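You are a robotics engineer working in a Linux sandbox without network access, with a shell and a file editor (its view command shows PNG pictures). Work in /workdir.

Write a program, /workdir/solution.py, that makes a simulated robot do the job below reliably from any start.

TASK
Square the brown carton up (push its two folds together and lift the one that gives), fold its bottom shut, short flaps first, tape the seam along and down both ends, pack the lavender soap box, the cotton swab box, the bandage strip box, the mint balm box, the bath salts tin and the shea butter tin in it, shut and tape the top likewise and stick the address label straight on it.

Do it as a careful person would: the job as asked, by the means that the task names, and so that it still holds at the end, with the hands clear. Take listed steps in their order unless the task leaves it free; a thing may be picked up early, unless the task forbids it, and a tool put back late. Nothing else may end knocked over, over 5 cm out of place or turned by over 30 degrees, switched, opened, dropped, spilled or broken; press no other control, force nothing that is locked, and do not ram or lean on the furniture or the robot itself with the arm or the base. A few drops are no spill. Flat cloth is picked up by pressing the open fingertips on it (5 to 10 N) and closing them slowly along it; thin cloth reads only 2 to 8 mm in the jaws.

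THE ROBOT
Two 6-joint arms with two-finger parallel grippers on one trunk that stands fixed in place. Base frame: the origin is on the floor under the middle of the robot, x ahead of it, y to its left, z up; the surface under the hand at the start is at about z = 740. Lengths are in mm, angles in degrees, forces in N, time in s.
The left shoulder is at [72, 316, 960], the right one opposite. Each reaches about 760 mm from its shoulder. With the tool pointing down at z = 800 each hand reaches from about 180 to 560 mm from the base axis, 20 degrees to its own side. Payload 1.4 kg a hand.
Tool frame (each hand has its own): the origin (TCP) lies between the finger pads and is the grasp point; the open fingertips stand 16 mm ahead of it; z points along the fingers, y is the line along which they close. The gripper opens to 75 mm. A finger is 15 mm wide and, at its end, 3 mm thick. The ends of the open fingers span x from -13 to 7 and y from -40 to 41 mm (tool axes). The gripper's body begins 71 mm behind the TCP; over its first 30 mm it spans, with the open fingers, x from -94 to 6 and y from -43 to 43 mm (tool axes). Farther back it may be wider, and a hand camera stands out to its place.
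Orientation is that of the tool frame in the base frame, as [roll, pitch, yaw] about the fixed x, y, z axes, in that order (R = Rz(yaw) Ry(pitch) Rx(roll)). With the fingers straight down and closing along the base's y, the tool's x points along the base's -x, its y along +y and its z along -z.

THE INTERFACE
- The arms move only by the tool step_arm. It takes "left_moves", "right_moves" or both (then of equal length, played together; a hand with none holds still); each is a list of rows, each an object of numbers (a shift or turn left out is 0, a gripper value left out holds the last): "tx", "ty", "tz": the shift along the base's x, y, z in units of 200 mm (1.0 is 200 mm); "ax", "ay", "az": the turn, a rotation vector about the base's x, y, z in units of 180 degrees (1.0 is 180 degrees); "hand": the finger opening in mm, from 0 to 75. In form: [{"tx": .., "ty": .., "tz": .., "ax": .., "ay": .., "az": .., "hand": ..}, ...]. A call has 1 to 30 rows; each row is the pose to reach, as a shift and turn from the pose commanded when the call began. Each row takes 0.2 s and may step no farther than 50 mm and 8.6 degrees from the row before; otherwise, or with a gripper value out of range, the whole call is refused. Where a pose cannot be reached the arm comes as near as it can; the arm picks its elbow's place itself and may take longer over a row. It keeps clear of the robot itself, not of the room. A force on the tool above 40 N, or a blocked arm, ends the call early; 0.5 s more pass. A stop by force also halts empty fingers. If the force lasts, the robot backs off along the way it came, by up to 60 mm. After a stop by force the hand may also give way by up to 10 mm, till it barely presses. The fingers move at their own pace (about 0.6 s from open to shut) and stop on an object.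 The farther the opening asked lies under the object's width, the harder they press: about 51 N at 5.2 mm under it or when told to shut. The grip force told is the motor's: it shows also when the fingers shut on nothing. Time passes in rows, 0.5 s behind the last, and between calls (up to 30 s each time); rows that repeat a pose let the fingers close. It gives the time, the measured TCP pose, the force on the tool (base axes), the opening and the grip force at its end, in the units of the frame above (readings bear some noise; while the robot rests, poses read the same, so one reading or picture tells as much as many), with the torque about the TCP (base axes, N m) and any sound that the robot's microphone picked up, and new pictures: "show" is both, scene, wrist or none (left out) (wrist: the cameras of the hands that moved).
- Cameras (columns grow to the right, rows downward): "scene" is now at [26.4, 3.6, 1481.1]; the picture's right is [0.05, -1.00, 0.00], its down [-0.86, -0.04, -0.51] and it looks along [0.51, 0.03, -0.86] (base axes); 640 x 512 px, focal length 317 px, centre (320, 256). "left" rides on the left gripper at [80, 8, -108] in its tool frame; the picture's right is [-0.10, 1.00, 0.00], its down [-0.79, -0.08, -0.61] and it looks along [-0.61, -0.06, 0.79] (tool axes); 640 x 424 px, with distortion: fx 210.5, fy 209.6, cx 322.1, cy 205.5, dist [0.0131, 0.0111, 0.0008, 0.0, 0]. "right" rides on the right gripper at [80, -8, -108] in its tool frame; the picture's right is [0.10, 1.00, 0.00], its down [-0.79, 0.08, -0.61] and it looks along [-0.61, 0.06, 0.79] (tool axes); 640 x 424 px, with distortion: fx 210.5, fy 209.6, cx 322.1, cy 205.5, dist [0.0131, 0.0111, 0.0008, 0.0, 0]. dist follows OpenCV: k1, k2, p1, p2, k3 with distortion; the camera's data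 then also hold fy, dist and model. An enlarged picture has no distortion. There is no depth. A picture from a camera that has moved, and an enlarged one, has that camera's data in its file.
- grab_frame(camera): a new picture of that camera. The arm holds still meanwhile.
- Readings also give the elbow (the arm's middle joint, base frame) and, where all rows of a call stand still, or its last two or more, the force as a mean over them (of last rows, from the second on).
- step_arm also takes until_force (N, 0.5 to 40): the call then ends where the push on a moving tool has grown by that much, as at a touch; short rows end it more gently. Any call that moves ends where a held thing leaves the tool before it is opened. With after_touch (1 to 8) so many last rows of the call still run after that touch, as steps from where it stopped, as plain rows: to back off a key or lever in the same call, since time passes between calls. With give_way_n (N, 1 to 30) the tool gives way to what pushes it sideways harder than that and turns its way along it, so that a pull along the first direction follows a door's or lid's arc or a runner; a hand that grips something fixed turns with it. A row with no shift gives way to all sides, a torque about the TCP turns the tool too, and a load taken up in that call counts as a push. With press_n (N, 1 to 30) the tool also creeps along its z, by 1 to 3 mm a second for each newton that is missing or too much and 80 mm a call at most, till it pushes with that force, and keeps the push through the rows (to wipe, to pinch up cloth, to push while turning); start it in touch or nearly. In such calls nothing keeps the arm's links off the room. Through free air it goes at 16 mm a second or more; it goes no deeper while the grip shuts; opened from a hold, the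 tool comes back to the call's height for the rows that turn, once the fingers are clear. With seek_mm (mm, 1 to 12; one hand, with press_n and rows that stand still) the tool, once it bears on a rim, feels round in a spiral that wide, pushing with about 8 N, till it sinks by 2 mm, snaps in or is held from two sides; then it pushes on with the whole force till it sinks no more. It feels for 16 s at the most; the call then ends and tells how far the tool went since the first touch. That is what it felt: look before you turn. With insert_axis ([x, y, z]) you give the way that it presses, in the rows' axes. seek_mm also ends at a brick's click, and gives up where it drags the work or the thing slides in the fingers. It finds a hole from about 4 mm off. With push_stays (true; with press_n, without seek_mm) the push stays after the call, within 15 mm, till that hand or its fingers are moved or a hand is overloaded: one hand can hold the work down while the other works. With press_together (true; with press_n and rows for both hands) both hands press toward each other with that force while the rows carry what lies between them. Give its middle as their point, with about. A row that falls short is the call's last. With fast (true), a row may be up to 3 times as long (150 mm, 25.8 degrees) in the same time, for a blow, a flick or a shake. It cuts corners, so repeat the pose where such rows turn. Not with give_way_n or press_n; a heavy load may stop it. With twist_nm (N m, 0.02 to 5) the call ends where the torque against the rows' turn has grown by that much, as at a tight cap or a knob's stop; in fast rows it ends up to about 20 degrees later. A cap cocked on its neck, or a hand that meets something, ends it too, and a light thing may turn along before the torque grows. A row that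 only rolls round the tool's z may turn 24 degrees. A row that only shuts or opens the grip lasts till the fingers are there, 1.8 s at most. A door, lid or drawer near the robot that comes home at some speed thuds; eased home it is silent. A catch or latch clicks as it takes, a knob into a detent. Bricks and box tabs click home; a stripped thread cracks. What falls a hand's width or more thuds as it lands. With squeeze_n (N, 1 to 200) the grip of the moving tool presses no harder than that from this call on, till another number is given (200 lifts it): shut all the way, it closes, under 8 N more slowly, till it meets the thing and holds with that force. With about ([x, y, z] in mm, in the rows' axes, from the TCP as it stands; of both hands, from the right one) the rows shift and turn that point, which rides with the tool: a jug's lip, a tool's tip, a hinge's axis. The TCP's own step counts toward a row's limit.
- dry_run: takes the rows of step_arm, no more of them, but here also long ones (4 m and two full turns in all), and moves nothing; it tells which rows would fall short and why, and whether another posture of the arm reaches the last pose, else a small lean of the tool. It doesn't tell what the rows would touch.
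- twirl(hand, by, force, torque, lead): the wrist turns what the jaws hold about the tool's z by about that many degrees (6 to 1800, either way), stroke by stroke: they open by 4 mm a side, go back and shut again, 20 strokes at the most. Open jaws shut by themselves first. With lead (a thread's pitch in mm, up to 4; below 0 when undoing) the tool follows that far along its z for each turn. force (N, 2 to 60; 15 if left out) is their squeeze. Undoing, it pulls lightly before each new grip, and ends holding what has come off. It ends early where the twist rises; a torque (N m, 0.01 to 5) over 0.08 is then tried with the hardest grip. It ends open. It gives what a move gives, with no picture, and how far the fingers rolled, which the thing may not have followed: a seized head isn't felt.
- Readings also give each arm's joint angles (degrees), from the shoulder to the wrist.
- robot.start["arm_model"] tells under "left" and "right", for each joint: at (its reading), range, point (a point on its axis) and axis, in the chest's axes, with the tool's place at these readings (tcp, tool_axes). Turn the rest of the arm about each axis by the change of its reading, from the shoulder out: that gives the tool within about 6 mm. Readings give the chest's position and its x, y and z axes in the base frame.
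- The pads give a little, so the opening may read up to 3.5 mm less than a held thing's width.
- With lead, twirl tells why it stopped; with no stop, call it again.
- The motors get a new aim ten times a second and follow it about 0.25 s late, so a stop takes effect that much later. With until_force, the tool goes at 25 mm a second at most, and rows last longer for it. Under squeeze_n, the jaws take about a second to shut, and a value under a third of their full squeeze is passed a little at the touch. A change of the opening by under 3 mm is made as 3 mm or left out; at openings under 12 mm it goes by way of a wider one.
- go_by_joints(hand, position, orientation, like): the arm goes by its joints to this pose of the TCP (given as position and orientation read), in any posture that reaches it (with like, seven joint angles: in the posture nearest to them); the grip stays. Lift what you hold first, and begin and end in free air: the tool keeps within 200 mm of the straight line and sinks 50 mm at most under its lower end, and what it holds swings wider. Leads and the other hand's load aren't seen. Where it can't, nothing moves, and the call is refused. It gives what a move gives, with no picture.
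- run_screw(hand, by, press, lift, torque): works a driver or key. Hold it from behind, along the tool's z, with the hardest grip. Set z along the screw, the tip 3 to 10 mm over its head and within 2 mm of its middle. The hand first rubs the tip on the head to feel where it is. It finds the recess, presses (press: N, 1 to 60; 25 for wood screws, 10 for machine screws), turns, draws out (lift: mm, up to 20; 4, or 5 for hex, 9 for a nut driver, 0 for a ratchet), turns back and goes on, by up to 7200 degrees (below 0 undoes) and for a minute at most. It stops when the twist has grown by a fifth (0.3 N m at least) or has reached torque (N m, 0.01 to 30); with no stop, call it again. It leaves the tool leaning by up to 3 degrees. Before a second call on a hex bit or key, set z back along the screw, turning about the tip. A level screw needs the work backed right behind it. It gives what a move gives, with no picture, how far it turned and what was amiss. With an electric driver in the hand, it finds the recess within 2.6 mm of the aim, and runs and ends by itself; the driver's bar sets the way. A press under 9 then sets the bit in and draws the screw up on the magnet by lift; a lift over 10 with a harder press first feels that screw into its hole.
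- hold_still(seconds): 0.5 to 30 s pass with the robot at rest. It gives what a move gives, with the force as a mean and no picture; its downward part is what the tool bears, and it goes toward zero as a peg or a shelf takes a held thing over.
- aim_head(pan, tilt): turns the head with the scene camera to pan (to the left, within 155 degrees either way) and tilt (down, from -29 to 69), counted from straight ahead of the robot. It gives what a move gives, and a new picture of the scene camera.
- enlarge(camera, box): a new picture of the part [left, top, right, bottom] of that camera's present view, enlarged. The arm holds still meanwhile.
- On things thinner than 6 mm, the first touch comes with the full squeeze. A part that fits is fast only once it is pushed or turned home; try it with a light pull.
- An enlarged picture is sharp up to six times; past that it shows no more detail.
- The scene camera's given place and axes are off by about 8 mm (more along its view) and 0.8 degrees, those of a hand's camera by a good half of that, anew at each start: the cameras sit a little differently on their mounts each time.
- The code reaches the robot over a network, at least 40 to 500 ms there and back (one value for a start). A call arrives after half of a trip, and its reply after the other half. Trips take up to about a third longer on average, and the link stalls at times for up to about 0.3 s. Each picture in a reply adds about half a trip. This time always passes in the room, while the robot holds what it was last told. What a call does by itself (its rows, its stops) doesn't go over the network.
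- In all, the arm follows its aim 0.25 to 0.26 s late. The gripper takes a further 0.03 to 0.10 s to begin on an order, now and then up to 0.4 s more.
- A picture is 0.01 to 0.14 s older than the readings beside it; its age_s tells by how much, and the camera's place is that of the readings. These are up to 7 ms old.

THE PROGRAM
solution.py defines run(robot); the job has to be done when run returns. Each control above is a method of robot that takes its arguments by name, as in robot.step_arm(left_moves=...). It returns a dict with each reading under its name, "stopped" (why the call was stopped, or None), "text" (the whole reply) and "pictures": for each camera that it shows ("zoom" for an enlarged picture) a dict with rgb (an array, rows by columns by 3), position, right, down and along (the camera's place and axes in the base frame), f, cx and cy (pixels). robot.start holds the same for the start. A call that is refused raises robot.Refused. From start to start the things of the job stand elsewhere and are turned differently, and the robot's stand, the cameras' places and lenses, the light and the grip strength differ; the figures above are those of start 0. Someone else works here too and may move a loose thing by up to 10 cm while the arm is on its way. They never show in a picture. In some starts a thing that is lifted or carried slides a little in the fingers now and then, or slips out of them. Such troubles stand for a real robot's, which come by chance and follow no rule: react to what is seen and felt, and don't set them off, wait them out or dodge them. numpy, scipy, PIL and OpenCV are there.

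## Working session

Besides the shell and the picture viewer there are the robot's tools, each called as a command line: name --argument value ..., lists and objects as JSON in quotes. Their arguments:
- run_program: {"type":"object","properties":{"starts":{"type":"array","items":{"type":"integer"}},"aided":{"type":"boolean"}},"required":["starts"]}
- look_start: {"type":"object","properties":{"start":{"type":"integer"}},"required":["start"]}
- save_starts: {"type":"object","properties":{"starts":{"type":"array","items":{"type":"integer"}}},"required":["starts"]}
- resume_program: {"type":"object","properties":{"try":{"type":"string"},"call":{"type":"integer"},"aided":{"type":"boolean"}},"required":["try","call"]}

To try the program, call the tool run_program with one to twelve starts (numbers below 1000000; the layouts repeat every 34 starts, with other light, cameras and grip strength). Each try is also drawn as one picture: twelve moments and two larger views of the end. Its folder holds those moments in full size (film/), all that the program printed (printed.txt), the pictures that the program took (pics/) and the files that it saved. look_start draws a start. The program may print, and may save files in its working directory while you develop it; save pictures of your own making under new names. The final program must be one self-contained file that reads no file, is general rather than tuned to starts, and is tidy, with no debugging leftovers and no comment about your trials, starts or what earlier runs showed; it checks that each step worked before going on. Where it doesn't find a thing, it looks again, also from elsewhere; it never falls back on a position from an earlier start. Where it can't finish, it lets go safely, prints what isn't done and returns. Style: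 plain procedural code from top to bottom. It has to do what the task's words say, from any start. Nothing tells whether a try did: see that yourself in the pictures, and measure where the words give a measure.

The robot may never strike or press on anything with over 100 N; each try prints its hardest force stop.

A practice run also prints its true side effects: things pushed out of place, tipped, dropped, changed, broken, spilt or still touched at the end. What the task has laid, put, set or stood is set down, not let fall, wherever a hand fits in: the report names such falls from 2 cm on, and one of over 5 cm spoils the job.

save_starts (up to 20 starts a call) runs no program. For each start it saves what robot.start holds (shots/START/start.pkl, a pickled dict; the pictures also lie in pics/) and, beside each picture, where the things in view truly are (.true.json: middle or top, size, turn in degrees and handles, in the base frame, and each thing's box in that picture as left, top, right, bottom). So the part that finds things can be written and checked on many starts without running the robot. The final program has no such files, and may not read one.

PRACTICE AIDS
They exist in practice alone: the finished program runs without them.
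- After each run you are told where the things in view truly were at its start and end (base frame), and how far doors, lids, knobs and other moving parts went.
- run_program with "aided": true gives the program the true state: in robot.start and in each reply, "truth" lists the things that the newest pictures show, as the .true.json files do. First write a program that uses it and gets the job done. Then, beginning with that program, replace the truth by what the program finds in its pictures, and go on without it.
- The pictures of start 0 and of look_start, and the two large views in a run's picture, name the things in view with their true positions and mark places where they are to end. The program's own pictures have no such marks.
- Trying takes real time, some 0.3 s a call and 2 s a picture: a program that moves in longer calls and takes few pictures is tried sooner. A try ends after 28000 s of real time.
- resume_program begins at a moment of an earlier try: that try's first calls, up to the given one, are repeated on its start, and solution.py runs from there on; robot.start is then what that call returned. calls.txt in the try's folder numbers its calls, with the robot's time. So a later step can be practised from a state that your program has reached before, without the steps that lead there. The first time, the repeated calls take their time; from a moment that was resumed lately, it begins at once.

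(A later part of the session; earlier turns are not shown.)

run_program --starts '[158,159,161,163,165,166,167,168]' --aided true

```text
start 158: the program ran to its end; ended at 1430 s after 615 calls; force stops 0; side effects: none; picture: runs/107_start158/film.png
truly, at the start (base frame, mm): brown carton middle [387.0, 160.0, 742.0], turned -98.0 degrees; lavender soap box middle [392.0, 369.0, 763.0], turned 105.0 degrees; brown carton inside top [345.0, 165.0, 818.0], turned -98.0 degrees; cotton swab box middle [363.0, 476.0, 764.0], turned 105.0 degrees; bandage strip box middle [474.0, 391.0, 762.0], turned 105.0 degrees; mint balm box middle [445.0, 497.0, 766.0], turned 105.0 degrees; bath salts tin middle [551.0, 412.0, 773.0], turned 105.0 degrees; shea butter tin middle [523.0, 518.0, 766.0], turned 105.0 degrees; address label middle [414.0, -377.0, 824.0], turned -89.0 degrees; brown carton back bottom flap middle [281.0, 23.0, 751.0], turned to 0.0 degrees (shut 90.0, open 0.0); brown carton back wall middle [366.0, 11.0, 751.0], turned to 178.0 degrees (shut 90.0, open 0.0); brown carton front bottom flap middle [301.0, 171.0, 742.0], turned to 0.0 degrees (shut 90.0, open 0.0); brown carton left bottom flap middle [310.0, 206.0, 748.0], turned to 0.0 degrees (shut 90.0, open 0.0); brown carton back top flap middle [452.0, -1.0, 751.0], turned to 0.0 degrees (shut 90.0, open 0.0); brown carton left wall middle [392.0, 194.0, 748.0], turned to 2.0 degrees (shut 90.0, open 0.0); brown carton front top flap middle [472.0, 148.0, 742.0], turned to 0.0 degrees (shut 90.0, open 0.0)
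truly, at the end (base frame, mm): brown carton middle [475.0, -59.0, 790.0], turned -119.0 degrees; lavender soap box middle [412.0, -107.0, 761.0], turned -119.0 degrees; cotton swab box middle [360.0, -74.0, 762.0], turned -119.0 degrees; bandage strip box middle [481.0, 16.0, 760.0], turned 63.0 degrees; mint balm box middle [427.0, 48.0, 764.0], turned 62.0 degrees; bath salts tin middle [450.0, -46.0, 767.0], turned -131.0 degrees; shea butter tin middle [395.0, -7.0, 761.0], turned 67.0 degrees; address label middle [381.0, -10.0, 840.0], turned -29.0 degrees; label feeder middle [441.0, -376.0, 786.0], turned -89.0 degrees; toiletries work board middle [464.0, 446.0, 744.0], turned 105.0 degrees; packing work board middle [389.0, -314.0, 744.0], turned -89.0 degrees; red tape gun middle [385.0, -250.0, 778.0], turned 0.0 degrees
truly, parts that move: brown carton back bottom flap turns from 90 (shut) to 0 (open) degrees: 0 at the start, -10.7 to 90.3 on the way, 90 at the end; brown carton back wall turns from 90 (shut) to 0 (open) degrees: 178 at the start, 45 to 178 on the way, 92.4 at the end; brown carton front bottom flap turns from 90 (shut) to 0 (open) degrees: 0 at the start, -0.7 to 90.3 on the way, 90 at the end; brown carton left bottom flap turns from 90 (shut) to 0 (open) degrees: 0 at the start, 0 to 110.4 on the way, 89.7 at the end; brown carton back top flap turns from 90 (shut) to 0 (open) degrees: 0 at the start, -1.3 to 90.3 on the way, 90.3 at the end; brown carton left wall turns from 90 (shut) to 0 (open) degrees: 2 at the start, 2 to 135 on the way, 87.6 at the end; brown carton front top flap turns from 90 (shut) to 0 (open) degrees: 0 at the start, -10.8 to 90.3 on the way, 90.2 at the end; brown carton left top flap turns from 90 (shut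) to 0 (open) degrees: 0 at the start, -0.2 to 108.2 on the way, 90 at the end
Mishap: the cotton swab box has been moved.
Mishap: the shea butter tin has been moved.

start 159: the program ran to its end; ended at 1397 s after 574 calls; force stops 0; side effects: none; picture: runs/107_start159/film.png
truly, at the start (base frame, mm): brown carton middle [421.0, 135.0, 742.0], turned -90.0 degrees; lavender soap box middle [510.0, 561.0, 763.0], turned -76.0 degrees; brown carton inside top [378.0, 135.0, 818.0], turned -90.0 degrees; cotton swab box middle [537.0, 454.0, 764.0], turned -76.0 degrees; bandage strip box middle [427.0, 539.0, 762.0], turned -76.0 degrees; mint balm box middle [455.0, 433.0, 766.0], turned -76.0 degrees; bath salts tin middle [350.0, 519.0, 773.0], turned -76.0 degrees; shea butter tin middle [377.0, 413.0, 766.0], turned -76.0 degrees; address label middle [480.0, -348.0, 824.0], turned -90.0 degrees; brown carton back bottom flap middle [334.0, -15.0, 751.0], turned to 0.0 degrees (shut 90.0, open 0.0); brown carton back wall middle [420.0, -15.0, 751.0], turned to 178.0 degrees (shut 90.0, open 0.0); brown carton front bottom flap middle [334.0, 135.0, 742.0], turned to 0.0 degrees (shut 90.0, open 0.0); brown carton left bottom flap middle [338.0, 170.0, 748.0], turned to 0.0 degrees (shut 90.0, open 0.0); toiletries work board middle [436.0, 485.0, 744.0], turned -76.0 degrees; brown carton back top flap middle [507.0, -15.0, 751.0], turned to 0.0 degrees (shut 90.0, open 0.0); brown carton left wall middle [421.0, 170.0, 748.0], turned to 2.0 degrees (shut 90.0, open 0.0)
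truly, at the end (base frame, mm): brown carton middle [536.0, -42.0, 790.0], turned -123.0 degrees; lavender soap box middle [470.0, -85.0, 761.0], turned 60.0 degrees; cotton swab box middle [541.0, 31.0, 762.0], turned -122.0 degrees; bandage strip box middle [415.0, -56.0, 760.0], turned 57.0 degrees; mint balm box middle [492.0, 67.0, 764.0], turned -122.0 degrees; bath salts tin middle [512.0, -31.0, 767.0], turned 159.0 degrees; shea butter tin middle [452.0, 4.0, 761.0], turned 162.0 degrees; address label middle [440.0, 12.0, 840.0], turned -32.0 degrees; toiletries work board middle [436.0, 485.0, 744.0], turned -76.0 degrees; label feeder middle [506.0, -348.0, 786.0], turned -90.0 degrees; packing work board middle [455.0, -285.0, 744.0], turned -90.0 degrees
truly, parts that move: brown carton back bottom flap turns from 90 (shut) to 0 (open) degrees: 0 at the start, -10.2 to 90.3 on the way, 90 at the end; brown carton back wall turns from 90 (shut) to 0 (open) degrees: 178 at the start, 45 to 178 on the way, 92.5 at the end; brown carton front bottom flap turns from 90 (shut) to 0 (open) degrees: 0 at the start, -1.5 to 90.3 on the way, 90 at the end; brown carton left bottom flap turns from 90 (shut) to 0 (open) degrees: 0 at the start, 0 to 111.6 on the way, 89.7 at the end; brown carton back top flap turns from 90 (shut) to 0 (open) degrees: 0 at the start, -1.3 to 90.3 on the way, 90.3 at the end; brown carton left wall turns from 90 (shut) to 0 (open) degrees: 2 at the start, 2 to 135 on the way, 87.5 at the end; brown carton left top flap turns from 90 (shut) to 0 (open) degrees: 0 at the start, 0 to 109.9 on the way, 90 at the end; brown carton front top flap turns from 90 (shut) to 0 (open) degrees: 0 at the start, -11 to 90.3 on the way, 90.2 at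 the end
Mishap: the mint balm box has been moved.

start 161: the program ran to its end; ended at 1335 s after 589 calls; force stops 0; side effects: none; picture: runs/107_start161/film.png
truly, at the start (base frame, mm): brown carton middle [318.0, -38.0, 742.0], turned -85.0 degrees; lavender soap box middle [360.0, 359.0, 763.0], turned 5.0 degrees; brown carton inside top [276.0, -41.0, 818.0], turned -85.0 degrees; cotton swab box middle [470.0, 369.0, 764.0], turned 5.0 degrees; bandage strip box middle [368.0, 275.0, 762.0], turned 5.0 degrees; mint balm box middle [477.0, 285.0, 766.0], turned 5.0 degrees; bath salts tin middle [375.0, 195.0, 773.0], turned 5.0 degrees; shea butter tin middle [485.0, 205.0, 766.0], turned 5.0 degrees; address label middle [430.0, -498.0, 824.0], turned -90.0 degrees; brown carton left bottom flap middle [233.0, -10.0, 748.0], turned to 0.0 degrees (shut 90.0, open 0.0); brown carton left wall middle [315.0, -3.0, 748.0], turned to 2.0 degrees (shut 90.0, open 0.0); brown carton front bottom flap middle [232.0, -45.0, 742.0], turned to 0.0 degrees (shut 90.0, open 0.0); brown carton left top flap middle [397.0, 4.0, 748.0], turned to 0.0 degrees (shut 90.0, open 0.0); brown carton front top flap middle [404.0, -31.0, 742.0], turned to 0.0 degrees (shut 90.0, open 0.0); brown carton back bottom flap middle [244.0, -194.0, 751.0], turned to 0.0 degrees (shut 90.0, open 0.0); brown carton back wall middle [330.0, -187.0, 751.0], turned to 178.0 degrees (shut 90.0, open 0.0)
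truly, at the end (base frame, mm): brown carton middle [491.0, -56.0, 790.0], turned -120.0 degrees; lavender soap box middle [428.0, -98.0, 761.0], turned -119.0 degrees; brown carton inside top [424.0, -18.0, 748.0], turned -120.0 degrees; cotton swab box middle [493.0, 19.0, 762.0], turned 60.0 degrees; bandage strip box middle [374.0, -70.0, 760.0], turned -119.0 degrees; mint balm box middle [442.0, 50.0, 764.0], turned 61.0 degrees; bath salts tin middle [465.0, -42.0, 767.0], turned -108.0 degrees; shea butter tin middle [406.0, -10.0, 761.0], turned -111.0 degrees; address label middle [394.0, -1.0, 840.0], turned -29.0 degrees; label feeder middle [456.0, -498.0, 786.0], turned -90.0 degrees; packing work board middle [405.0, -435.0, 744.0], turned -90.0 degrees; red tape gun middle [402.0, -370.0, 778.0], turned -1.0 degrees; toiletries work board middle [423.0, 275.0, 744.0], turned 5.0 degrees
truly, parts that move: brown carton left bottom flap turns from 90 (shut) to 0 (open) degrees: 0 at the start, 0 to 111.1 on the way, 89.7 at the end; brown carton left wall turns from 90 (shut) to 0 (open) degrees: 2 at the start, 2 to 135 on the way, 87.7 at the end; brown carton front bottom flap turns from 90 (shut) to 0 (open) degrees: 0 at the start, 0 to 90.3 on the way, 90 at the end; brown carton left top flap turns from 90 (shut) to 0 (open) degrees: 0 at the start, 0 to 110.5 on the way, 90 at the end; brown carton front top flap turns from 90 (shut) to 0 (open) degrees: 0 at the start, -10 to 90.3 on the way, 90.2 at the end; brown carton back bottom flap turns from 90 (shut) to 0 (open) degrees: 0 at the start, -10.7 to 90.3 on the way, 90 at the end; brown carton back wall turns from 90 (shut) to 0 (open) degrees: 178 at the start, 45 to 178 on the way,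 92.3 at the end; brown carton back top flap turns from 90 (shut) to 0 (open) degrees: 0 at the start, -1.1 to 90.3 on the way, 90.3 at the end
Mishap: the mint balm box has been moved.

start 163: the program ran to its end; ended at 1298 s after 599 calls; force stops 0; side effects: cp goods butter on the floor; picture: runs/107_start163/film.png
truly, at the start (base frame, mm): brown carton middle [480.0, 42.0, 742.0], turned -76.0 degrees; lavender soap box middle [582.0, 294.0, 763.0], turned 169.0 degrees; brown carton inside top [439.0, 33.0, 818.0], turned -76.0 degrees; cotton swab box middle [474.0, 315.0, 764.0], turned 169.0 degrees; bandage strip box middle [599.0, 377.0, 762.0], turned 169.0 degrees; mint balm box middle [491.0, 399.0, 766.0], turned 169.0 degrees; bath salts tin middle [615.0, 455.0, 773.0], turned 169.0 degrees; shea butter tin middle [507.0, 477.0, 766.0], turned 169.0 degrees; address label middle [520.0, -426.0, 824.0], turned -87.0 degrees; brown carton front bottom flap middle [396.0, 22.0, 742.0], turned to 0.0 degrees (shut 90.0, open 0.0); brown carton left bottom flap middle [391.0, 57.0, 748.0], turned to 0.0 degrees (shut 90.0, open 0.0); brown carton back bottom flap middle [431.0, -124.0, 751.0], turned to 0.0 degrees (shut 90.0, open 0.0); brown carton left wall middle [471.0, 77.0, 748.0], turned to 2.0 degrees (shut 90.0, open 0.0); brown carton back wall middle [515.0, -103.0, 751.0], turned to 178.0 degrees (shut 90.0, open 0.0); brown carton left top flap middle [552.0, 96.0, 748.0], turned to 0.0 degrees (shut 90.0, open 0.0); brown carton front top flap middle [564.0, 63.0, 742.0], turned to 0.0 degrees (shut 90.0, open 0.0)
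truly, at the end (base frame, mm): brown carton middle [533.0, -61.0, 790.0], turned -119.0 degrees; lavender soap box middle [472.0, -105.0, 761.0], turned 62.0 degrees; brown carton inside top [466.0, -23.0, 748.0], turned -119.0 degrees; cotton swab box middle [532.0, 11.0, 762.0], turned -116.0 degrees; bandage strip box middle [413.0, -79.0, 760.0], turned 61.0 degrees; mint balm box middle [482.0, 43.0, 764.0], turned -119.0 degrees; bath salts tin middle [508.0, -47.0, 767.0], turned -65.0 degrees; shea butter tin middle [518.0, 837.0, 17.0], turned -171.0 degrees; address label middle [437.0, -6.0, 840.0], turned -28.0 degrees; packing work board middle [491.0, -365.0, 744.0], turned -87.0 degrees; label feeder middle [546.0, -425.0, 786.0], turned -87.0 degrees
truly, parts that move: brown carton front bottom flap turns from 90 (shut) to 0 (open) degrees: 0 at the start, -1.3 to 90.3 on the way, 90 at the end; brown carton left bottom flap turns from 90 (shut) to 0 (open) degrees: 0 at the start, 0 to 114.3 on the way, 89.7 at the end; brown carton back bottom flap turns from 90 (shut) to 0 (open) degrees: 0 at the start, -11 to 90.3 on the way, 90 at the end; brown carton left wall turns from 90 (shut) to 0 (open) degrees: 2 at the start, 2 to 135 on the way, 87.6 at the end; brown carton back wall turns from 90 (shut) to 0 (open) degrees: 178 at the start, 45 to 178 on the way, 92.4 at the end; brown carton left top flap turns from 90 (shut) to 0 (open) degrees: 0 at the start, -0.8 to 108.9 on the way, 90 at the end; brown carton front top flap turns from 90 (shut) to 0 (open) degrees: 0 at the start, -11 to 90.3 on the way, 90.2 at the end; brown carton back top flap turns from 90 (shut) to 0 (open) degrees: 0 at the start, -1.2 to 90.3 on the way, 90.3 at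 the end
Mishap: stopped in row 7 (left hand): the held thing left the tool; the commanded pose is now the measured one.
Mishap: stopped in row 7 (left hand): the held thing left the tool; the commanded pose is now the measured one.

start 165: the program ran to its end; ended at 1218 s after 565 calls; force stops 0; side effects: none; picture: runs/107_start165/film.png
truly, at the start (base frame, mm): brown carton middle [473.0, 119.0, 742.0], turned -97.0 degrees; lavender soap box middle [454.0, 342.0, 763.0], turned 88.0 degrees; brown carton inside top [431.0, 124.0, 818.0], turned -97.0 degrees; cotton swab box middle [457.0, 451.0, 764.0], turned 88.0 degrees; bandage strip box middle [538.0, 339.0, 762.0], turned 88.0 degrees; mint balm box middle [542.0, 449.0, 766.0], turned 88.0 degrees; bath salts tin middle [618.0, 336.0, 773.0], turned 88.0 degrees; shea butter tin middle [622.0, 446.0, 766.0], turned 88.0 degrees; address label middle [580.0, -398.0, 824.0], turned -90.0 degrees; brown carton back bottom flap middle [370.0, -20.0, 751.0], turned to 0.0 degrees (shut 90.0, open 0.0); brown carton front bottom flap middle [387.0, 129.0, 742.0], turned to 0.0 degrees (shut 90.0, open 0.0); brown carton back wall middle [456.0, -30.0, 751.0], turned to 178.0 degrees (shut 90.0, open 0.0); brown carton left bottom flap middle [395.0, 164.0, 748.0], turned to 0.0 degrees (shut 90.0, open 0.0); toiletries work board middle [545.0, 394.0, 744.0], turned 88.0 degrees; brown carton left wall middle [477.0, 154.0, 748.0], turned to 2.0 degrees (shut 90.0, open 0.0); brown carton back top flap middle [541.0, -40.0, 751.0], turned to 0.0 degrees (shut 90.0, open 0.0)
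truly, at the end (base frame, mm): brown carton middle [544.0, -60.0, 790.0], turned -121.0 degrees; lavender soap box middle [479.0, -103.0, 761.0], turned 58.0 degrees; brown carton inside top [478.0, -21.0, 748.0], turned -121.0 degrees; cotton swab box middle [547.0, 14.0, 762.0], turned 60.0 degrees; bandage strip box middle [425.0, -79.0, 760.0], turned -121.0 degrees; mint balm box middle [496.0, 48.0, 764.0], turned 59.0 degrees; bath salts tin middle [520.0, -45.0, 767.0], turned 71.0 degrees; shea butter tin middle [462.0, -11.0, 760.0], turned 70.0 degrees; address label middle [451.0, 0.0, 840.0], turned -30.0 degrees
truly, parts that move: brown carton back bottom flap turns from 90 (shut) to 0 (open) degrees: 0 at the start, -9.5 to 90.3 on the way, 90 at the end; brown carton front bottom flap turns from 90 (shut) to 0 (open) degrees: 0 at the start, -1 to 90.3 on the way, 90 at the end; brown carton back wall turns from 90 (shut) to 0 (open) degrees: 178 at the start, 45 to 178 on the way, 92.5 at the end; brown carton left bottom flap turns from 90 (shut) to 0 (open) degrees: 0 at the start, 0 to 113.8 on the way, 89.7 at the end; brown carton left wall turns from 90 (shut) to 0 (open) degrees: 2 at the start, 2 to 135 on the way, 87.5 at the end; brown carton back top flap turns from 90 (shut) to 0 (open) degrees: 0 at the start, -1.3 to 90.3 on the way, 90.2 at the end; brown carton left top flap turns from 90 (shut) to 0 (open) degrees: 0 at the start, 0 to 107.9 on the way, 89.9 at the end; brown carton front top flap turns from 90 (shut) to 0 (open) degrees: 0 at the start, -9.8 to 90.3 on the way, 90.2 at the end

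start 166: the program ran to its end; ended at 1340 s after 590 calls; force stops 0; side effects: none; picture: runs/107_start166/film.png
truly, at the start (base frame, mm): brown carton middle [420.0, -15.0, 742.0], turned -90.0 degrees; lavender soap box middle [437.0, 324.0, 763.0], turned 77.0 degrees; brown carton inside top [378.0, -15.0, 818.0], turned -90.0 degrees; cotton swab box middle [462.0, 432.0, 764.0], turned 77.0 degrees; bandage strip box middle [520.0, 305.0, 762.0], turned 77.0 degrees; mint balm box middle [545.0, 412.0, 766.0], turned 77.0 degrees; bath salts tin middle [598.0, 287.0, 773.0], turned 77.0 degrees; shea butter tin middle [623.0, 394.0, 766.0], turned 77.0 degrees; address label middle [480.0, -498.0, 824.0], turned -90.0 degrees; brown carton left bottom flap middle [338.0, 20.0, 748.0], turned to 0.0 degrees (shut 90.0, open 0.0); brown carton front bottom flap middle [334.0, -15.0, 742.0], turned to 0.0 degrees (shut 90.0, open 0.0); brown carton back bottom flap middle [334.0, -165.0, 751.0], turned to 0.0 degrees (shut 90.0, open 0.0); brown carton left wall middle [421.0, 20.0, 748.0], turned to 2.0 degrees (shut 90.0, open 0.0); brown carton back wall middle [420.0, -165.0, 751.0], turned to 178.0 degrees (shut 90.0, open 0.0); brown carton left top flap middle [503.0, 20.0, 748.0], turned to 0.0 degrees (shut 90.0, open 0.0); brown carton front top flap middle [507.0, -15.0, 742.0], turned to 0.0 degrees (shut 90.0, open 0.0)
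truly, at the end (base frame, mm): brown carton middle [538.0, -64.0, 790.0], turned -122.0 degrees; lavender soap box middle [470.0, -105.0, 761.0], turned -123.0 degrees; brown carton inside top [473.0, -23.0, 748.0], turned -122.0 degrees; cotton swab box middle [543.0, 11.0, 762.0], turned 60.0 degrees; bandage strip box middle [417.0, -80.0, 760.0], turned -122.0 degrees; mint balm box middle [493.0, 43.0, 764.0], turned 58.0 degrees; bath salts tin middle [516.0, -46.0, 767.0], turned -161.0 degrees; shea butter tin middle [457.0, -10.0, 761.0], turned -162.0 degrees; address label middle [445.0, -3.0, 840.0], turned -32.0 degrees; packing work board middle [455.0, -435.0, 744.0], turned -90.0 degrees; label feeder middle [506.0, -498.0, 786.0], turned -90.0 degrees; red tape gun middle [453.0, -368.0, 778.0], turned -1.0 degrees
truly, parts that move: brown carton left bottom flap turns from 90 (shut) to 0 (open) degrees: 0 at the start, 0 to 111.9 on the way, 89.7 at the end; brown carton front bottom flap turns from 90 (shut) to 0 (open) degrees: 0 at the start, -0.1 to 90.3 on the way, 90 at the end; brown carton back bottom flap turns from 90 (shut) to 0 (open) degrees: 0 at the start, -10.6 to 90.3 on the way, 90 at the end; brown carton left wall turns from 90 (shut) to 0 (open) degrees: 2 at the start, 2 to 135 on the way, 87.6 at the end; brown carton back wall turns from 90 (shut) to 0 (open) degrees: 178 at the start, 45 to 178 on the way, 92.4 at the end; brown carton left top flap turns from 90 (shut) to 0 (open) degrees: 0 at the start, 0 to 110.6 on the way, 89.9 at the end; brown carton front top flap turns from 90 (shut) to 0 (open) degrees: 0 at the start, -9.8 to 90.3 on the way, 90.2 at the end; brown carton back top flap turns from 90 (shut)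 to 0 (open) degrees: 0 at the start, -1.2 to 90.3 on the way, 90.2 at the end

start 167: the program ran to its end; ended at 893 s after 397 calls; force stops 0; side effects: none; picture: runs/107_start167/film.png
truly, at the start (base frame, mm): brown carton middle [489.0, 49.0, 742.0], turned -83.0 degrees; lavender soap box middle [468.0, 294.0, 763.0], turned 102.0 degrees; brown carton inside top [447.0, 44.0, 818.0], turned -83.0 degrees; cotton swab box middle [446.0, 402.0, 764.0], turned 102.0 degrees; bandage strip box middle [552.0, 312.0, 762.0], turned 102.0 degrees; mint balm box middle [529.0, 420.0, 766.0], turned 102.0 degrees; bath salts tin middle [630.0, 328.0, 773.0], turned 102.0 degrees; shea butter tin middle [607.0, 436.0, 766.0], turned 102.0 degrees; address label middle [565.0, -426.0, 824.0], turned -90.0 degrees; brown carton front bottom flap middle [403.0, 39.0, 742.0], turned to 0.0 degrees (shut 90.0, open 0.0); brown carton left bottom flap middle [403.0, 74.0, 748.0], turned to 0.0 degrees (shut 90.0, open 0.0); brown carton back bottom flap middle [420.0, -110.0, 751.0], turned to 0.0 degrees (shut 90.0, open 0.0); brown carton left wall middle [485.0, 84.0, 748.0], turned to 2.0 degrees (shut 90.0, open 0.0); brown carton back wall middle [506.0, -100.0, 751.0], turned to 178.0 degrees (shut 90.0, open 0.0); brown carton left top flap middle [566.0, 93.0, 748.0], turned to 0.0 degrees (shut 90.0, open 0.0); brown carton front top flap middle [574.0, 59.0, 742.0], turned to 0.0 degrees (shut 90.0, open 0.0)
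truly, at the end (base frame, mm): brown carton middle [538.0, 5.0, 790.0], turned -68.0 degrees; lavender soap box middle [534.0, -66.0, 761.0], turned 112.0 degrees; brown carton inside top [467.0, -24.0, 748.0], turned -68.0 degrees; cotton swab box middle [482.0, 51.0, 762.0], turned 113.0 degrees; mint balm box middle [423.0, 29.0, 764.0], turned -67.0 degrees; bath salts tin middle [710.0, 304.0, 767.0], turned -53.0 degrees; shea butter tin middle [607.0, 436.0, 766.0], turned 102.0 degrees; address label middle [565.0, -426.0, 824.0], turned -90.0 degrees; red tape gun middle [434.0, -368.0, 778.0], turned -90.0 degrees
truly, parts that move: brown carton front bottom flap turns from 90 (shut) to 0 (open) degrees: 0 at the start, -1.1 to 90.3 on the way, 90.2 at the end; brown carton left bottom flap turns from 90 (shut) to 0 (open) degrees: 0 at the start, 0 to 112 on the way, 89.9 at the end; brown carton back bottom flap turns from 90 (shut) to 0 (open) degrees: 0 at the start, -10.6 to 90.3 on the way, 90.2 at the end; brown carton left wall turns from 90 (shut) to 0 (open) degrees: 2 at the start, 2 to 135 on the way, 87.5 at the end; brown carton back wall turns from 90 (shut) to 0 (open) degrees: 178 at the start, 45 to 178 on the way, 92.5 at the end; brown carton left top flap turns from 90 (shut) to 0 (open) degrees: 0 at the start, 0 to 4.3 on the way, 0.9 at the end; brown carton front top flap turns from 90 (shut) to 0 (open) degrees: 0 at the start, -10.7 to 10.5 on the way, 0.5 at the end; brown carton back top flap turns from 90 (shut) to 0 (open) degrees: 0 at the start, -1.3 to 0.6 on the way, 0.3 at the end
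Mishap: the cotton swab box has been moved.
Mishap: stopped in row 7 (left hand): the held thing left the tool; the commanded pose is now the measured one.
Mishap: stopped in row 5 (left hand): the held thing left the tool; the commanded pose is now the measured one.
Mishap: stopped in row 7 (left hand): the held thing left the tool; the commanded pose is now the measured one.
Stopped at packing: the hand does not reach the bath salts tin. Not done: packing, bringing it back, folding the top shut, taping the top, putting the tape gun back, sticking the label on.

start 168: the program ran to its end; ended at 1296 s after 586 calls; force stops 0; side effects: none; picture: runs/107_start168/film.png
truly, at the start (base frame, mm): brown carton middle [397.0, 156.0, 742.0], turned -85.0 degrees; lavender soap box middle [459.0, 363.0, 763.0], turned -174.0 degrees; brown carton inside top [355.0, 152.0, 818.0], turned -85.0 degrees; cotton swab box middle [350.0, 352.0, 764.0], turned -174.0 degrees; bandage strip box middle [450.0, 447.0, 762.0], turned -174.0 degrees; mint balm box middle [341.0, 436.0, 766.0], turned -174.0 degrees; bath salts tin middle [442.0, 527.0, 773.0], turned -174.0 degrees; shea butter tin middle [333.0, 516.0, 766.0], turned -174.0 degrees; address label middle [464.0, -380.0, 824.0], turned -93.0 degrees; brown carton back bottom flap middle [324.0, -1.0, 751.0], turned to 0.0 degrees (shut 90.0, open 0.0); brown carton back wall middle [410.0, 6.0, 751.0], turned to 178.0 degrees (shut 90.0, open 0.0); brown carton front bottom flap middle [311.0, 148.0, 742.0], turned to 0.0 degrees (shut 90.0, open 0.0); brown carton left bottom flap middle [312.0, 183.0, 748.0], turned to 0.0 degrees (shut 90.0, open 0.0); brown carton left wall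 middle [394.0, 191.0, 748.0], turned to 2.0 degrees (shut 90.0, open 0.0); brown carton back top flap middle [496.0, 14.0, 751.0], turned to 0.0 degrees (shut 90.0, open 0.0); toiletries work board middle [395.0, 447.0, 744.0], turned -174.0 degrees
truly, at the end (base frame, mm): brown carton middle [525.0, -57.0, 790.0], turned -120.0 degrees; lavender soap box middle [461.0, -104.0, 761.0], turned 60.0 degrees; cotton swab box middle [530.0, 20.0, 762.0], turned -116.0 degrees; bandage strip box middle [408.0, -73.0, 760.0], turned 60.0 degrees; mint balm box middle [475.0, 50.0, 764.0], turned -119.0 degrees; bath salts tin middle [500.0, -43.0, 767.0], turned 70.0 degrees; shea butter tin middle [443.0, -8.0, 761.0], turned 68.0 degrees; address label middle [429.0, -6.0, 840.0], turned -29.0 degrees; toiletries work board middle [395.0, 447.0, 744.0], turned -174.0 degrees; label feeder middle [490.0, -381.0, 786.0], turned -93.0 degrees; packing work board middle [443.0, -316.0, 744.0], turned -93.0 degrees; red tape gun middle [441.0, -253.0, 778.0], turned -5.0 degrees
truly, parts that move: brown carton back bottom flap turns from 90 (shut) to 0 (open) degrees: 0 at the start, -10.2 to 90.3 on the way, 90 at the end; brown carton back wall turns from 90 (shut) to 0 (open) degrees: 178 at the start, 45 to 178 on the way, 92.4 at the end; brown carton front bottom flap turns from 90 (shut) to 0 (open) degrees: 0 at the start, -1.3 to 90.3 on the way, 90 at the end; brown carton left bottom flap turns from 90 (shut) to 0 (open) degrees: 0 at the start, 0 to 111.4 on the way, 89.7 at the end; brown carton left wall turns from 90 (shut) to 0 (open) degrees: 2 at the start, 2 to 135 on the way, 87.6 at the end; brown carton back top flap turns from 90 (shut) to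 0 (open) degrees: 0 at the start, -1.3 to 90.3 on the way, 90.3 at the end; brown carton left top flap turns from 90 (shut) to 0 (open) degrees: 0 at the start, 0 to 109.4 on the way, 89.9 at the end; brown carton front top flap turns from 90 (shut) to 0 (open) degrees: 0 at the start, -9.9 to 90.3 on the way, 90.2 at the end
```

```bash
cd /workdir; cat src/j_pack.py; for s in 163 167; do echo "== $s"; grep -B7 -A16 "MISHAP stopped" runs/107_start$s/log.txt | tail -26 | cut -c1-190; done
```

```text
# ---------------------------------------------------------------- packing

FLOOR, RIM = TABLE + 8, TABLE + UPRIGHT + FLAP
# Each slot: toward which end it lies (0: in the middle), and whether in the far row. They are filled in this order.
SLOTS = {'box': [(1, True), (-1, True), (1, False), (-1, False)], 'tin': [(0, True), (0, False)]}


def hand_points(target, opening):
    """Points on the outline of the fingers, the gripper's body and its camera."""
    fingers = [(x, s * (opening / 2 + thick), z) for z, back, thick in ((16, -5, 3), (1, -18, 6), (-14, -32, 8), (-40, -62, 17), (-55, -94, 25))
               for x in np.linspace(back, 6, 4) for s in (-1, 1)]
    body = [(x, y, z) for x in (-94, -44, 6) for y in (-43, 0, 43) for z in (-71, -101)]
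    camera = [(x, y, z) for x in (68, 92) for y in (-19, 19) for z in (-97, -119)]
    motor = [(x, y, z) for x, y in ((-73, 0), (-13, 0), (-43, 30), (-43, -30)) for z in (-130, -166, -196)]
    return target[0] + np.array(fingers + body + camera + motor) @ target[1].T


def outside(points, box):
    """How far some points stay from a box or a round thing, which is a place, a yaw and a size."""
    off = np.abs((points - spot(box, height=box[2][2] / 2)) @ rot(Z, box[1]))
    if is_round(box[2]):
        off[..., 0] = np.hypot(off[..., 0], off[..., 1])
    return (off - vec(*box[2]) / 2).max(-1).min()


def clearance(points, name):
    """How far some points stay from the table, the board, the open carton and all items still to pack but the named one."""
    boxes = [state['board'], (*state['carton'], (LENGTH, WIDTH, RIM - TABLE))] + [box for other, box in state['items'].items() if other != name]
    return min(points[:, 2].min() - TABLE, *[outside(points, box) for box in boxes])


def outline(box):
    return patch(spot(box, height=20), box[1], *box[2][:2], 5).reshape(-1, 3)


def hold_height(box):
    return max(box[2][2] - 12, 25)


def opening_for(box):
    return min(box[2][1] + 22, 75)


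def room_for(name, target):
    """How far the left hand stays from its joints' limits, and its open fingers from all else, as it comes down on an item."""
    room, opening = min(margin('left', up(target, h)) for h in (0, 60)), opening_for(state['items'][name])
    return room, min(clearance(hand_points(up(target, h), opening), name) for h in (0, 20, 40, 60)) if room > 2 else 0


def plan_grasp(name, box, leans, back, spare=0):
    """The left hand's best pose on an item, back mm short of its middle, and its lean: across a box, or from any side on a tin.
    None if all are out of reach."""
    best = -np.inf, None
    for yaw, lean, tilt in product(range(0, 360, 20) if is_round(box[2]) else (box[1], box[1] + 180), leans, (0, -6, 6, -12, 12)):
        place = spot((box[0], yaw), -back, 0, hold_height(box) + abs(tilt) / 3 + max(0, lean - 50) / 1.5)
        target = place, rot(frame(yaw)[0], tilt) @ slant(lean, yaw)
        room, free = room_for(name, target)
        merit = min(room, 12) / 2 + min(free, 8) - abs(tilt) - abs(lean - leans[0]) / 2
        if room > 2 + spare and free > 2.5 + spare and merit > best[0]:
            best = merit, (target, lean)
    return best[1]


def packing_grasp(name, box, spare=0):
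    """A grasp with which the hand also fits into the carton."""
    return plan_grasp(name, box, *(((0, -7, 7, 14), 0) if name.endswith('tin') else ((35, 28, 42, 50), 10)), spare)


def holds_item():
    return 'taken from' in state and abs(gap('left') - state['items'][state['item']][2][1]) < 9


def carry_item(robot, way, **options):
    lead(robot, 8, left=way, rest=1, **options)
    if not holds_item():
        raise Mishap(f'the {state["item"]} is not in the fingers')


def take_item(robot, name, target, height):
    """Grips an item, after a last look whether it is still there, and lifts it to a height."""
    box, state['item'] = state['items'][name], name
    move(robot, left=[(level(target[0], RIM + 70), target[1]), up(target, 60)], grips={'left': opening_for(box)}, rest=1)
    seen, score = item_fit(look(robot, spot(box, height=20), 110), name, box, 16, 12)
    noted(name, *seen[:2], score)  # dbg
    if score < 0.42 or not close_to(seen, box, 5, 7):
        doubt(box, 'the ' + name)
    lead(robot, left=target, mm=12, rest=1)
    grip(robot, 'left', 0, squeeze_n=12)
    hands('gripped', ['left'])  # dbg
    state['taken from'] = target
    carry_item(robot, up(target, 60), mm=12)
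    dropping(robot, 0)  # dbg
    carry_item(robot, (level(target[0], height), target[1]), mm=25)


def lower_item(robot, way, feeling):
    """Takes an item down a way. Feeling: something may lie beneath, so the last part goes in steps till the item is borne."""
    last = [between(a, b, t) for a, b in zip(way[-4:], way[-3:]) for t in (0.25, 0.5, 0.75, 1)] if feeling else []
    try:
        carry_item(robot, way[:-3] if feeling else way, mm=10, deg=4)
        for target in last:
            move(robot, left=target, mm=10, deg=4, rest=1)
            hands('  step', ['left'])  # dbg
            if pose('left')[0][2] > target[0][2] + 6:
                break
    except Mishap:
        if not holds_item() or pose('left')[0][2] > way[-1][0][2] + 40:
            raise


def set_down(robot, way, feeling=False):
    """Carries an item to the start of a way and down it, lets go and comes back up."""
    dropping(robot, 1, way)  # dbg
    carry_item(robot, way[0], mm=25, deg=6)
    try:
        dropping(robot, 2, way)  # dbg
        lower_item(robot, way, feeling)
        hands('down', ['left']); see('down', pose('left')[0], half=180)  # dbg
        del state['taken from']
        grip(robot, 'left', gap('left') + 10)
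    finally:
        start = up(pose('left'), 22)
        move(robot, left=[start] + [target for target in way[::-1] if target[0][2] > start[0][2]], mm=14, deg=5)
    park(robot, 'left')


def way_in(item, slot, lean):
    """The left hand's poses from above the open carton down to a slot, its heel and its camera passing the rim one by one."""
    (end, far), (length, width, _) = slot, item[2]
    box, low = state['carton'], FLOOR + hold_height(item) + 6
    yaw = box[1] + (180 if end < 0 else 0)

    def at(along, across, z, tilt):
        R = rot(frame(box[1])[0], tilt) @ slant(np.clip(lean, 35, 40) if end else np.clip(lean, -3, 3), yaw)
        return level(spot(box, (end or 1) * along, across), max(z, low)), R
    across, tilt = (70 - max(width, 40) / 2, 20) if far else (-18, 2)
    if end:
        last = 95 - max(length, 70) / 2
        inner = 46 if (0, far) in state['slots']['tin'] else last
        way = [(38, 0, RIM + 60, 0), (38, 0, RIM + 18, 0), (57, 0, RIM - 14, 0), (57, 0, RIM - 40, 0), (inner, 0.15 * across, RIM - 75, 0.2 * tilt),
               (inner, 0.85 * across, low + 38, 0.8 * tilt), (max(inner, 50), across, low + 14, tilt), (last, across, low + tilt / 5, tilt)]
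    else:
        way = [(-6, 0, RIM + 65, 0), (-6, 0, RIM - 60, 0), (2, 0.25 * across, RIM - 84, 0.3 * tilt),
               (2, 0.9 * across, low + 42, 0.9 * tilt), (-3, across, low + 20, tilt), (-4, across, low + tilt / 5, tilt)]
    return [at(*w) for w in way]


def count_packed(name):
    del state['items'][name], state['slots'][name[-3:]][0]


def put_in(robot, name):
    """Packs an item. False if the hand cannot take it in a way that also fits into the carton."""
    grasp = packing_grasp(name, state['items'][name])
    if grasp is None:
        return False
    say('packing', name, grasp[1], bearing(-grasp[0][1][:, 0]))  # dbg
    way = way_in(state['items'][name], state['slots'][name[-3:]][0], grasp[1])
    take_item(robot, name, grasp[0], way[0][0][2])
    set_down(robot, way, state['jumbled'])
    count_packed(name)
    return True


def lift_near(robot, name):
    """Lifts an item to a free place where it can be taken for packing. False if there is no such way."""
    box = state['items'][name]
    grasp = plan_grasp(name, box, (0, 15, 30, 42, 50, 56), 6 if name.endswith('tin') else box[2][0] / 3.6)
    for turn, place in product((0, 30, -30, 60, -60, 90, -90), state['places']) if grasp else ():
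        goal = place, box[1] + turn, box[2]
        there = place + rot(Z, turn) @ (grasp[0][0] - box[0]), rot(Z, turn) @ grasp[0][1]
        if clearance(outline(goal), name) > 10 and min(room_for(name, there)) > 4 and packing_grasp(name, goal, 3):
            say('lifting', name, grasp[1], place, turn)  # dbg
            take_item(robot, name, grasp[0], there[0][2] + 80)
            set_down(robot, [up(there, h) for h in (80, 30, 2)])
            state['items'][name] = goal
            return True
    return False


def draw_near(robot, name):
    """The fingertips reach over an item's far edge, or else onto its top, and draw it to a free place where it can be taken.
    False if there is no such way."""
    box = start, yaw, (length, width, height) = state['items'][name]
    outward = bearing(start - arm_base('left', AS_READ)[0])
    for place in sorted(state['places'], key=lambda place: norm(place - start)) if start[2] == BOARD else ():
        way = np.linspace(start, place, 6)
        if (norm(place - start) < 25 or clearance(np.vstack([outline((p, *box[1:])) for p in way[1:]]), name) < 5
                or not packing_grasp(name, (place, *box[1:]), 3)):
            continue
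        along = unit(place - start)
        edge = length / 2 if is_round(box[2]) else 0.5 / np.max(np.abs(along @ rot(Z, yaw))[:2] / vec(length, width))
        for reach, lean, roll in product((edge + 3, 0), (30, 38, 45, 50, 56, 62), (0, 60, -60, 90, -90)):
            R, opening, path = slant(lean, outward) @ rot(Z, roll), 0 if roll else 26, way + height * Z - reach * along
            poses = [tip_pose(p, R) for p in (path[0] + 30 * Z, *path)]
            if all(margin('left', p) > 2.5 and clearance(hand_points(p, opening), name) > 5 for p in poses):
                say('drawing', name, lean, roll, place)  # dbg
                state['item'] = name
                move(robot, left=[up(poses[0], 150), poses[0]], grips={'left': opening})
                move(robot, left=[poses[1], pushing('left', path[0], R, -4 * Z)], mm=7, rest=1)
                hands('on', ['left']); see('on', start, 130)  # dbg
                move(robot, left=[pushing('left', p, R, 3 * along - 3 * Z) for p in path], mm=8, rest=1)
                hands('drawn', ['left']); see('drawn', start, 130)  # dbg
                move(robot, left=[up(pose('left'), h) for h in (0, 50)], mm=12)
                park(robot, 'left')
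                return True
    return False


def lies_inside(robot, name):
    """Whether the left hand's camera sees a spot of an item's colour on the floor of the carton."""
    box, R = state['carton'], slant(-8, state['carton'][1])
    move(robot, left=(level(spot(box, -65), RIM + 150) - R @ vec(80, 8, -108), R), grips={'left': 75}, rest=2)
    view = hand_view(robot, 'left')
    share = colour_share(view, patch(level(box[0], FLOOR + 30), box[1], 200, 130), *ITEMS[name][1:])
    park(robot, 'left')
    shares = [colour_share(view, patch(level(box[0], FLOOR + 30), box[1], 200, 130), *ITEMS[n][1:]) for n in ITEMS]  # dbg
    say('  inside', name, 100 * np.array([cv2.GaussianBlur(s, (0, 0), 5).max() - np.median(s) for s in shares]).round(2), 100 * np.median(shares, (1, 2)))  # dbg
    return cv2.GaussianBlur(share, (0, 0), 5).max() - np.median(share) > 0.2


def find_again(robot, name):
    """Looks for the item that was handled last: where it should be, then with the carton out of the way, and in the carton."""
    place, middle = state['items'][name][0], (state['items'][name][0] + state['carton'][0]) / 2
    box = item_in(look(robot, level(place, BOARD + 30), 170), name, place, 130, True)
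    if box is None or box[2] != ITEMS[name][0]:
        carry(robot, closing_place())
        box = item_in(look(robot, level(middle, BOARD + 30), 260), name, middle, 220, True)
    if box is None and not lies_inside(robot, name):
        box = find_item(robot, name, middle, 220, True)
    if box is None or outside(box[0], (*state['carton'], (LENGTH, WIDTH, FLAP))) < 0:
        count_packed(name)
        state['jumbled'] = True
    elif outside(box[0], state['board']) > 0:
        view = look(robot, box[0], 110)
        state['items'][name] = item_fit(view, name, (sighted(view, project(view, box[0]), TABLE), *box[1:]), 6, 5)[0]
    else:
        state['items'][name] = box


def pack_next(robot):
    """Packs an item or brings one into reach; the boxes go first, as far as they can.
    The carton makes way for an item that lies off the board or too close to it."""
    strays = [name for name, box in state['items'].items() if box[0][2] < BOARD]
    for place, ways in ((packing_place(), (put_in, lift_near, draw_near)), (closing_place(), (lift_near, draw_near)))[bool(strays):]:
        carry(robot, place)
        for kind, way in product(SLOTS, ways):
            if any(way(robot, name) for name in strays or list(state['items']) if name.endswith(kind)):
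                return
    raise Trouble('the hand does not reach the ' + ', the '.join(strays or state['items']))


== 163
#368 gripped  | l p[618 458 791] e[2 -0 3] a[-0 -0 -0] F[4 1 3] g49
#373 down  | l p[422 21 797] e[-5 4 2] a[1 1 1] F[-2 1 7] g45
#374 down c[449 -8 790] y-130.0 t90 fbf=90 ftf=1 lbf=90 bbf=90 rbf=90 lw=88
#378   saw (98, (0, 0)) [388.8 41.7] -129.2 score 0.98 err [-2.7 1.5] 0.8
#378   in: lave[70 43 13]0/0 cott[-64 39 14]3/0 band[74 -21 12]1/0 mint[-66 -21 16]1/0 bath[-1 47 20]54/0
#378 packing shea butter tin 0 60.00
#380   saw shea butter tin [505.7 479] 0.0 score 0.63 err [-1.3 2] 11.0
#382 gripped  | l p[506 480 775] e[0 -0 0] a[0 -0 -0] F[-4 -2 -0] g49
#384   !! stopped in row 7 (left hand): the held thing left the tool; the commanded pose is now the measured one thud, thud
#384 MISHAP stopped in row 7 (left hand): the held thing left the tool; the commanded pose is now the measured one
#390   saw (98, (0, 0)) [388.8 41.7] -129.2 score 0.98 err [-2.7 1.5] 0.8
#391   saw no shea butter tin [518 837 17]
#395 carried  | l p[422 70 892] e[-4 -0 -3] a[1 1 0] F[3 -2 -0] g3 | r p[512 -133 892] e[-3 -3 -3] a[-1 1 -0] F[-5 -2 1] g3
#399   saw (98, (0, 0)) [464.8 -32.8] -67.7 score 1.02 err [-0.7 -4.7] 0.3
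#399 goal [470 -30 740] -66
#400   saw shea butter tin [284.6 425.2] 67.4 score 0.43 [50 34 50] err [-233.4 -411.8] 58.4
#403   inside shea butter tin [96 93 72 79 90 35] [0 0 0 0 0 0]
#403   in: lave[69 44 13]1/0 cott[-63 38 14]4/0 band[74 -21 12]1/0 mint[-66 -21 16]2/0 bath[-1 46 20]55/0
#406   inside mint balm box [84 94 72 78 81 38] [0 0 0 0 0 0]
#407 == stage 8 bringing it back t=896
#408 == stage 9 folding the top shut t=898
#414 creased  | l p[442 18 832] e[3 -6 4] a[-0 -2 1] F[-1 0 4] g0 | r p[482 -88 827] e[4 6 2] a[2 -0 -0] F[-0 2 4] g0
#415 creased c[535 1 790] y-68.0 t90 rtf=114 ltf=109 lw=88 rbf=90 lbf=90
#419   saw (98, (70, 0)) [464 -30.1] -66.2 score 0.90 0.77 0.74 err [-1.5 -3] 1.8
#419 c[535 1 790] y-68.0 t90 
#423 pressed  | l p[351 28 890] e[-5 -1 -4] a[1 -0 1] F[1 0 0] g3 | r p[471 30 849] e[2 2 6] a[1 1 0] F[-1 -1 4] g0
== 167
#349 MISHAP stopped in row 5 (left hand): the held thing left the tool; the commanded pose is now the measured one
#355   saw (98, (0, 0)) [437.7 32.3] -122.7 score 1.01 err [-2.4 -4.5] 0.3
#356   saw mint balm box [529.1 406.1] 105.7 score 0.75 [70 40 34] err [1.1 0.1] 0.7
#356   in: lave[65 45 13]1/0 cott[-62 41 14]1/0 band[74 -17 12]1/0
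#356 packing mint balm box 35 -74.34
#358   saw mint balm box [529.1 406.1] 105.0 score 0.66 err [1.1 0.1] 0.0
#360 gripped  | l p[527 420 771] e[2 1 0] a[-0 -0 0] F[-1 -2 -0] g39
#364 down  | l p[455 93 780] e[-0 -2 1] a[-0 0 0] F[-0 0 1] g39
#365 down c[503 -4 790] y-123.0 t90 lbf=90 lw=87 bbf=90 fbf=90 ltf=1 btf=0
#369   saw (98, (0, 0)) [437.9 32.3] -122.8 score 1.00 err [-2.2 -4.5] 0.2
#369   in: lave[65 45 13]1/0 cott[-62 41 14]1/0 band[74 -17 12]1/0 mint[-64 -21 16]1/0
#369 packing bath salts tin -7 118.54
#371   saw bath salts tin [630 327.5] 0.0 score 0.52 err [-0 -0.5] 78.0
#373 gripped  | l p[631 329 786] e[3 1 1] a[0 -1 0] F[-3 -1 2] g49
#374   !! stopped in row 7 (left hand): the held thing left the tool; the commanded pose is now the measured one 
#374 MISHAP stopped in row 7 (left hand): the held thing left the tool; the commanded pose is now the measured one
#380   saw (98, (0, 0)) [437.7 32.6] -122.7 score 1.00 err [-2.4 -4.2] 0.3
#381   saw bath salts tin [713.1 303.6] 106.9 score 0.45 [46 48 46] err [3.1 -0.4] -20.1
#385 carried  | l p[427 74 893] e[1 3 -2] a[1 -0 -0] F[-3 4 -2] g3 | r p[507 -134 894] e[-8 -3 -1] a[-2 1 -0] F[-6 -2 -2] g3
#389   saw (98, (0, 0)) [470 -29.1] -67.8 score 1.03 err [1.5 -6] 0.2
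#389 goal [470 -30 740] -66
#390   saw bath salts tin [713.8 303.7] 106.9 score 0.54 [46 48 46] err [3.8 -0.3] -20.1
#391   in: lave[64 45 13]0/0 cott[-64 40 14]1/0 band[74 -19 12]0/0 mint[-65 -23 16]1/0
#396 STOPPED the hand does not reach the bath salts tin
#397 END c[538 5 790] y-68.0 t90 
#397 END [565 -426 824] y-90.0 t0 [434 -368 778] y-90.0 t0
```

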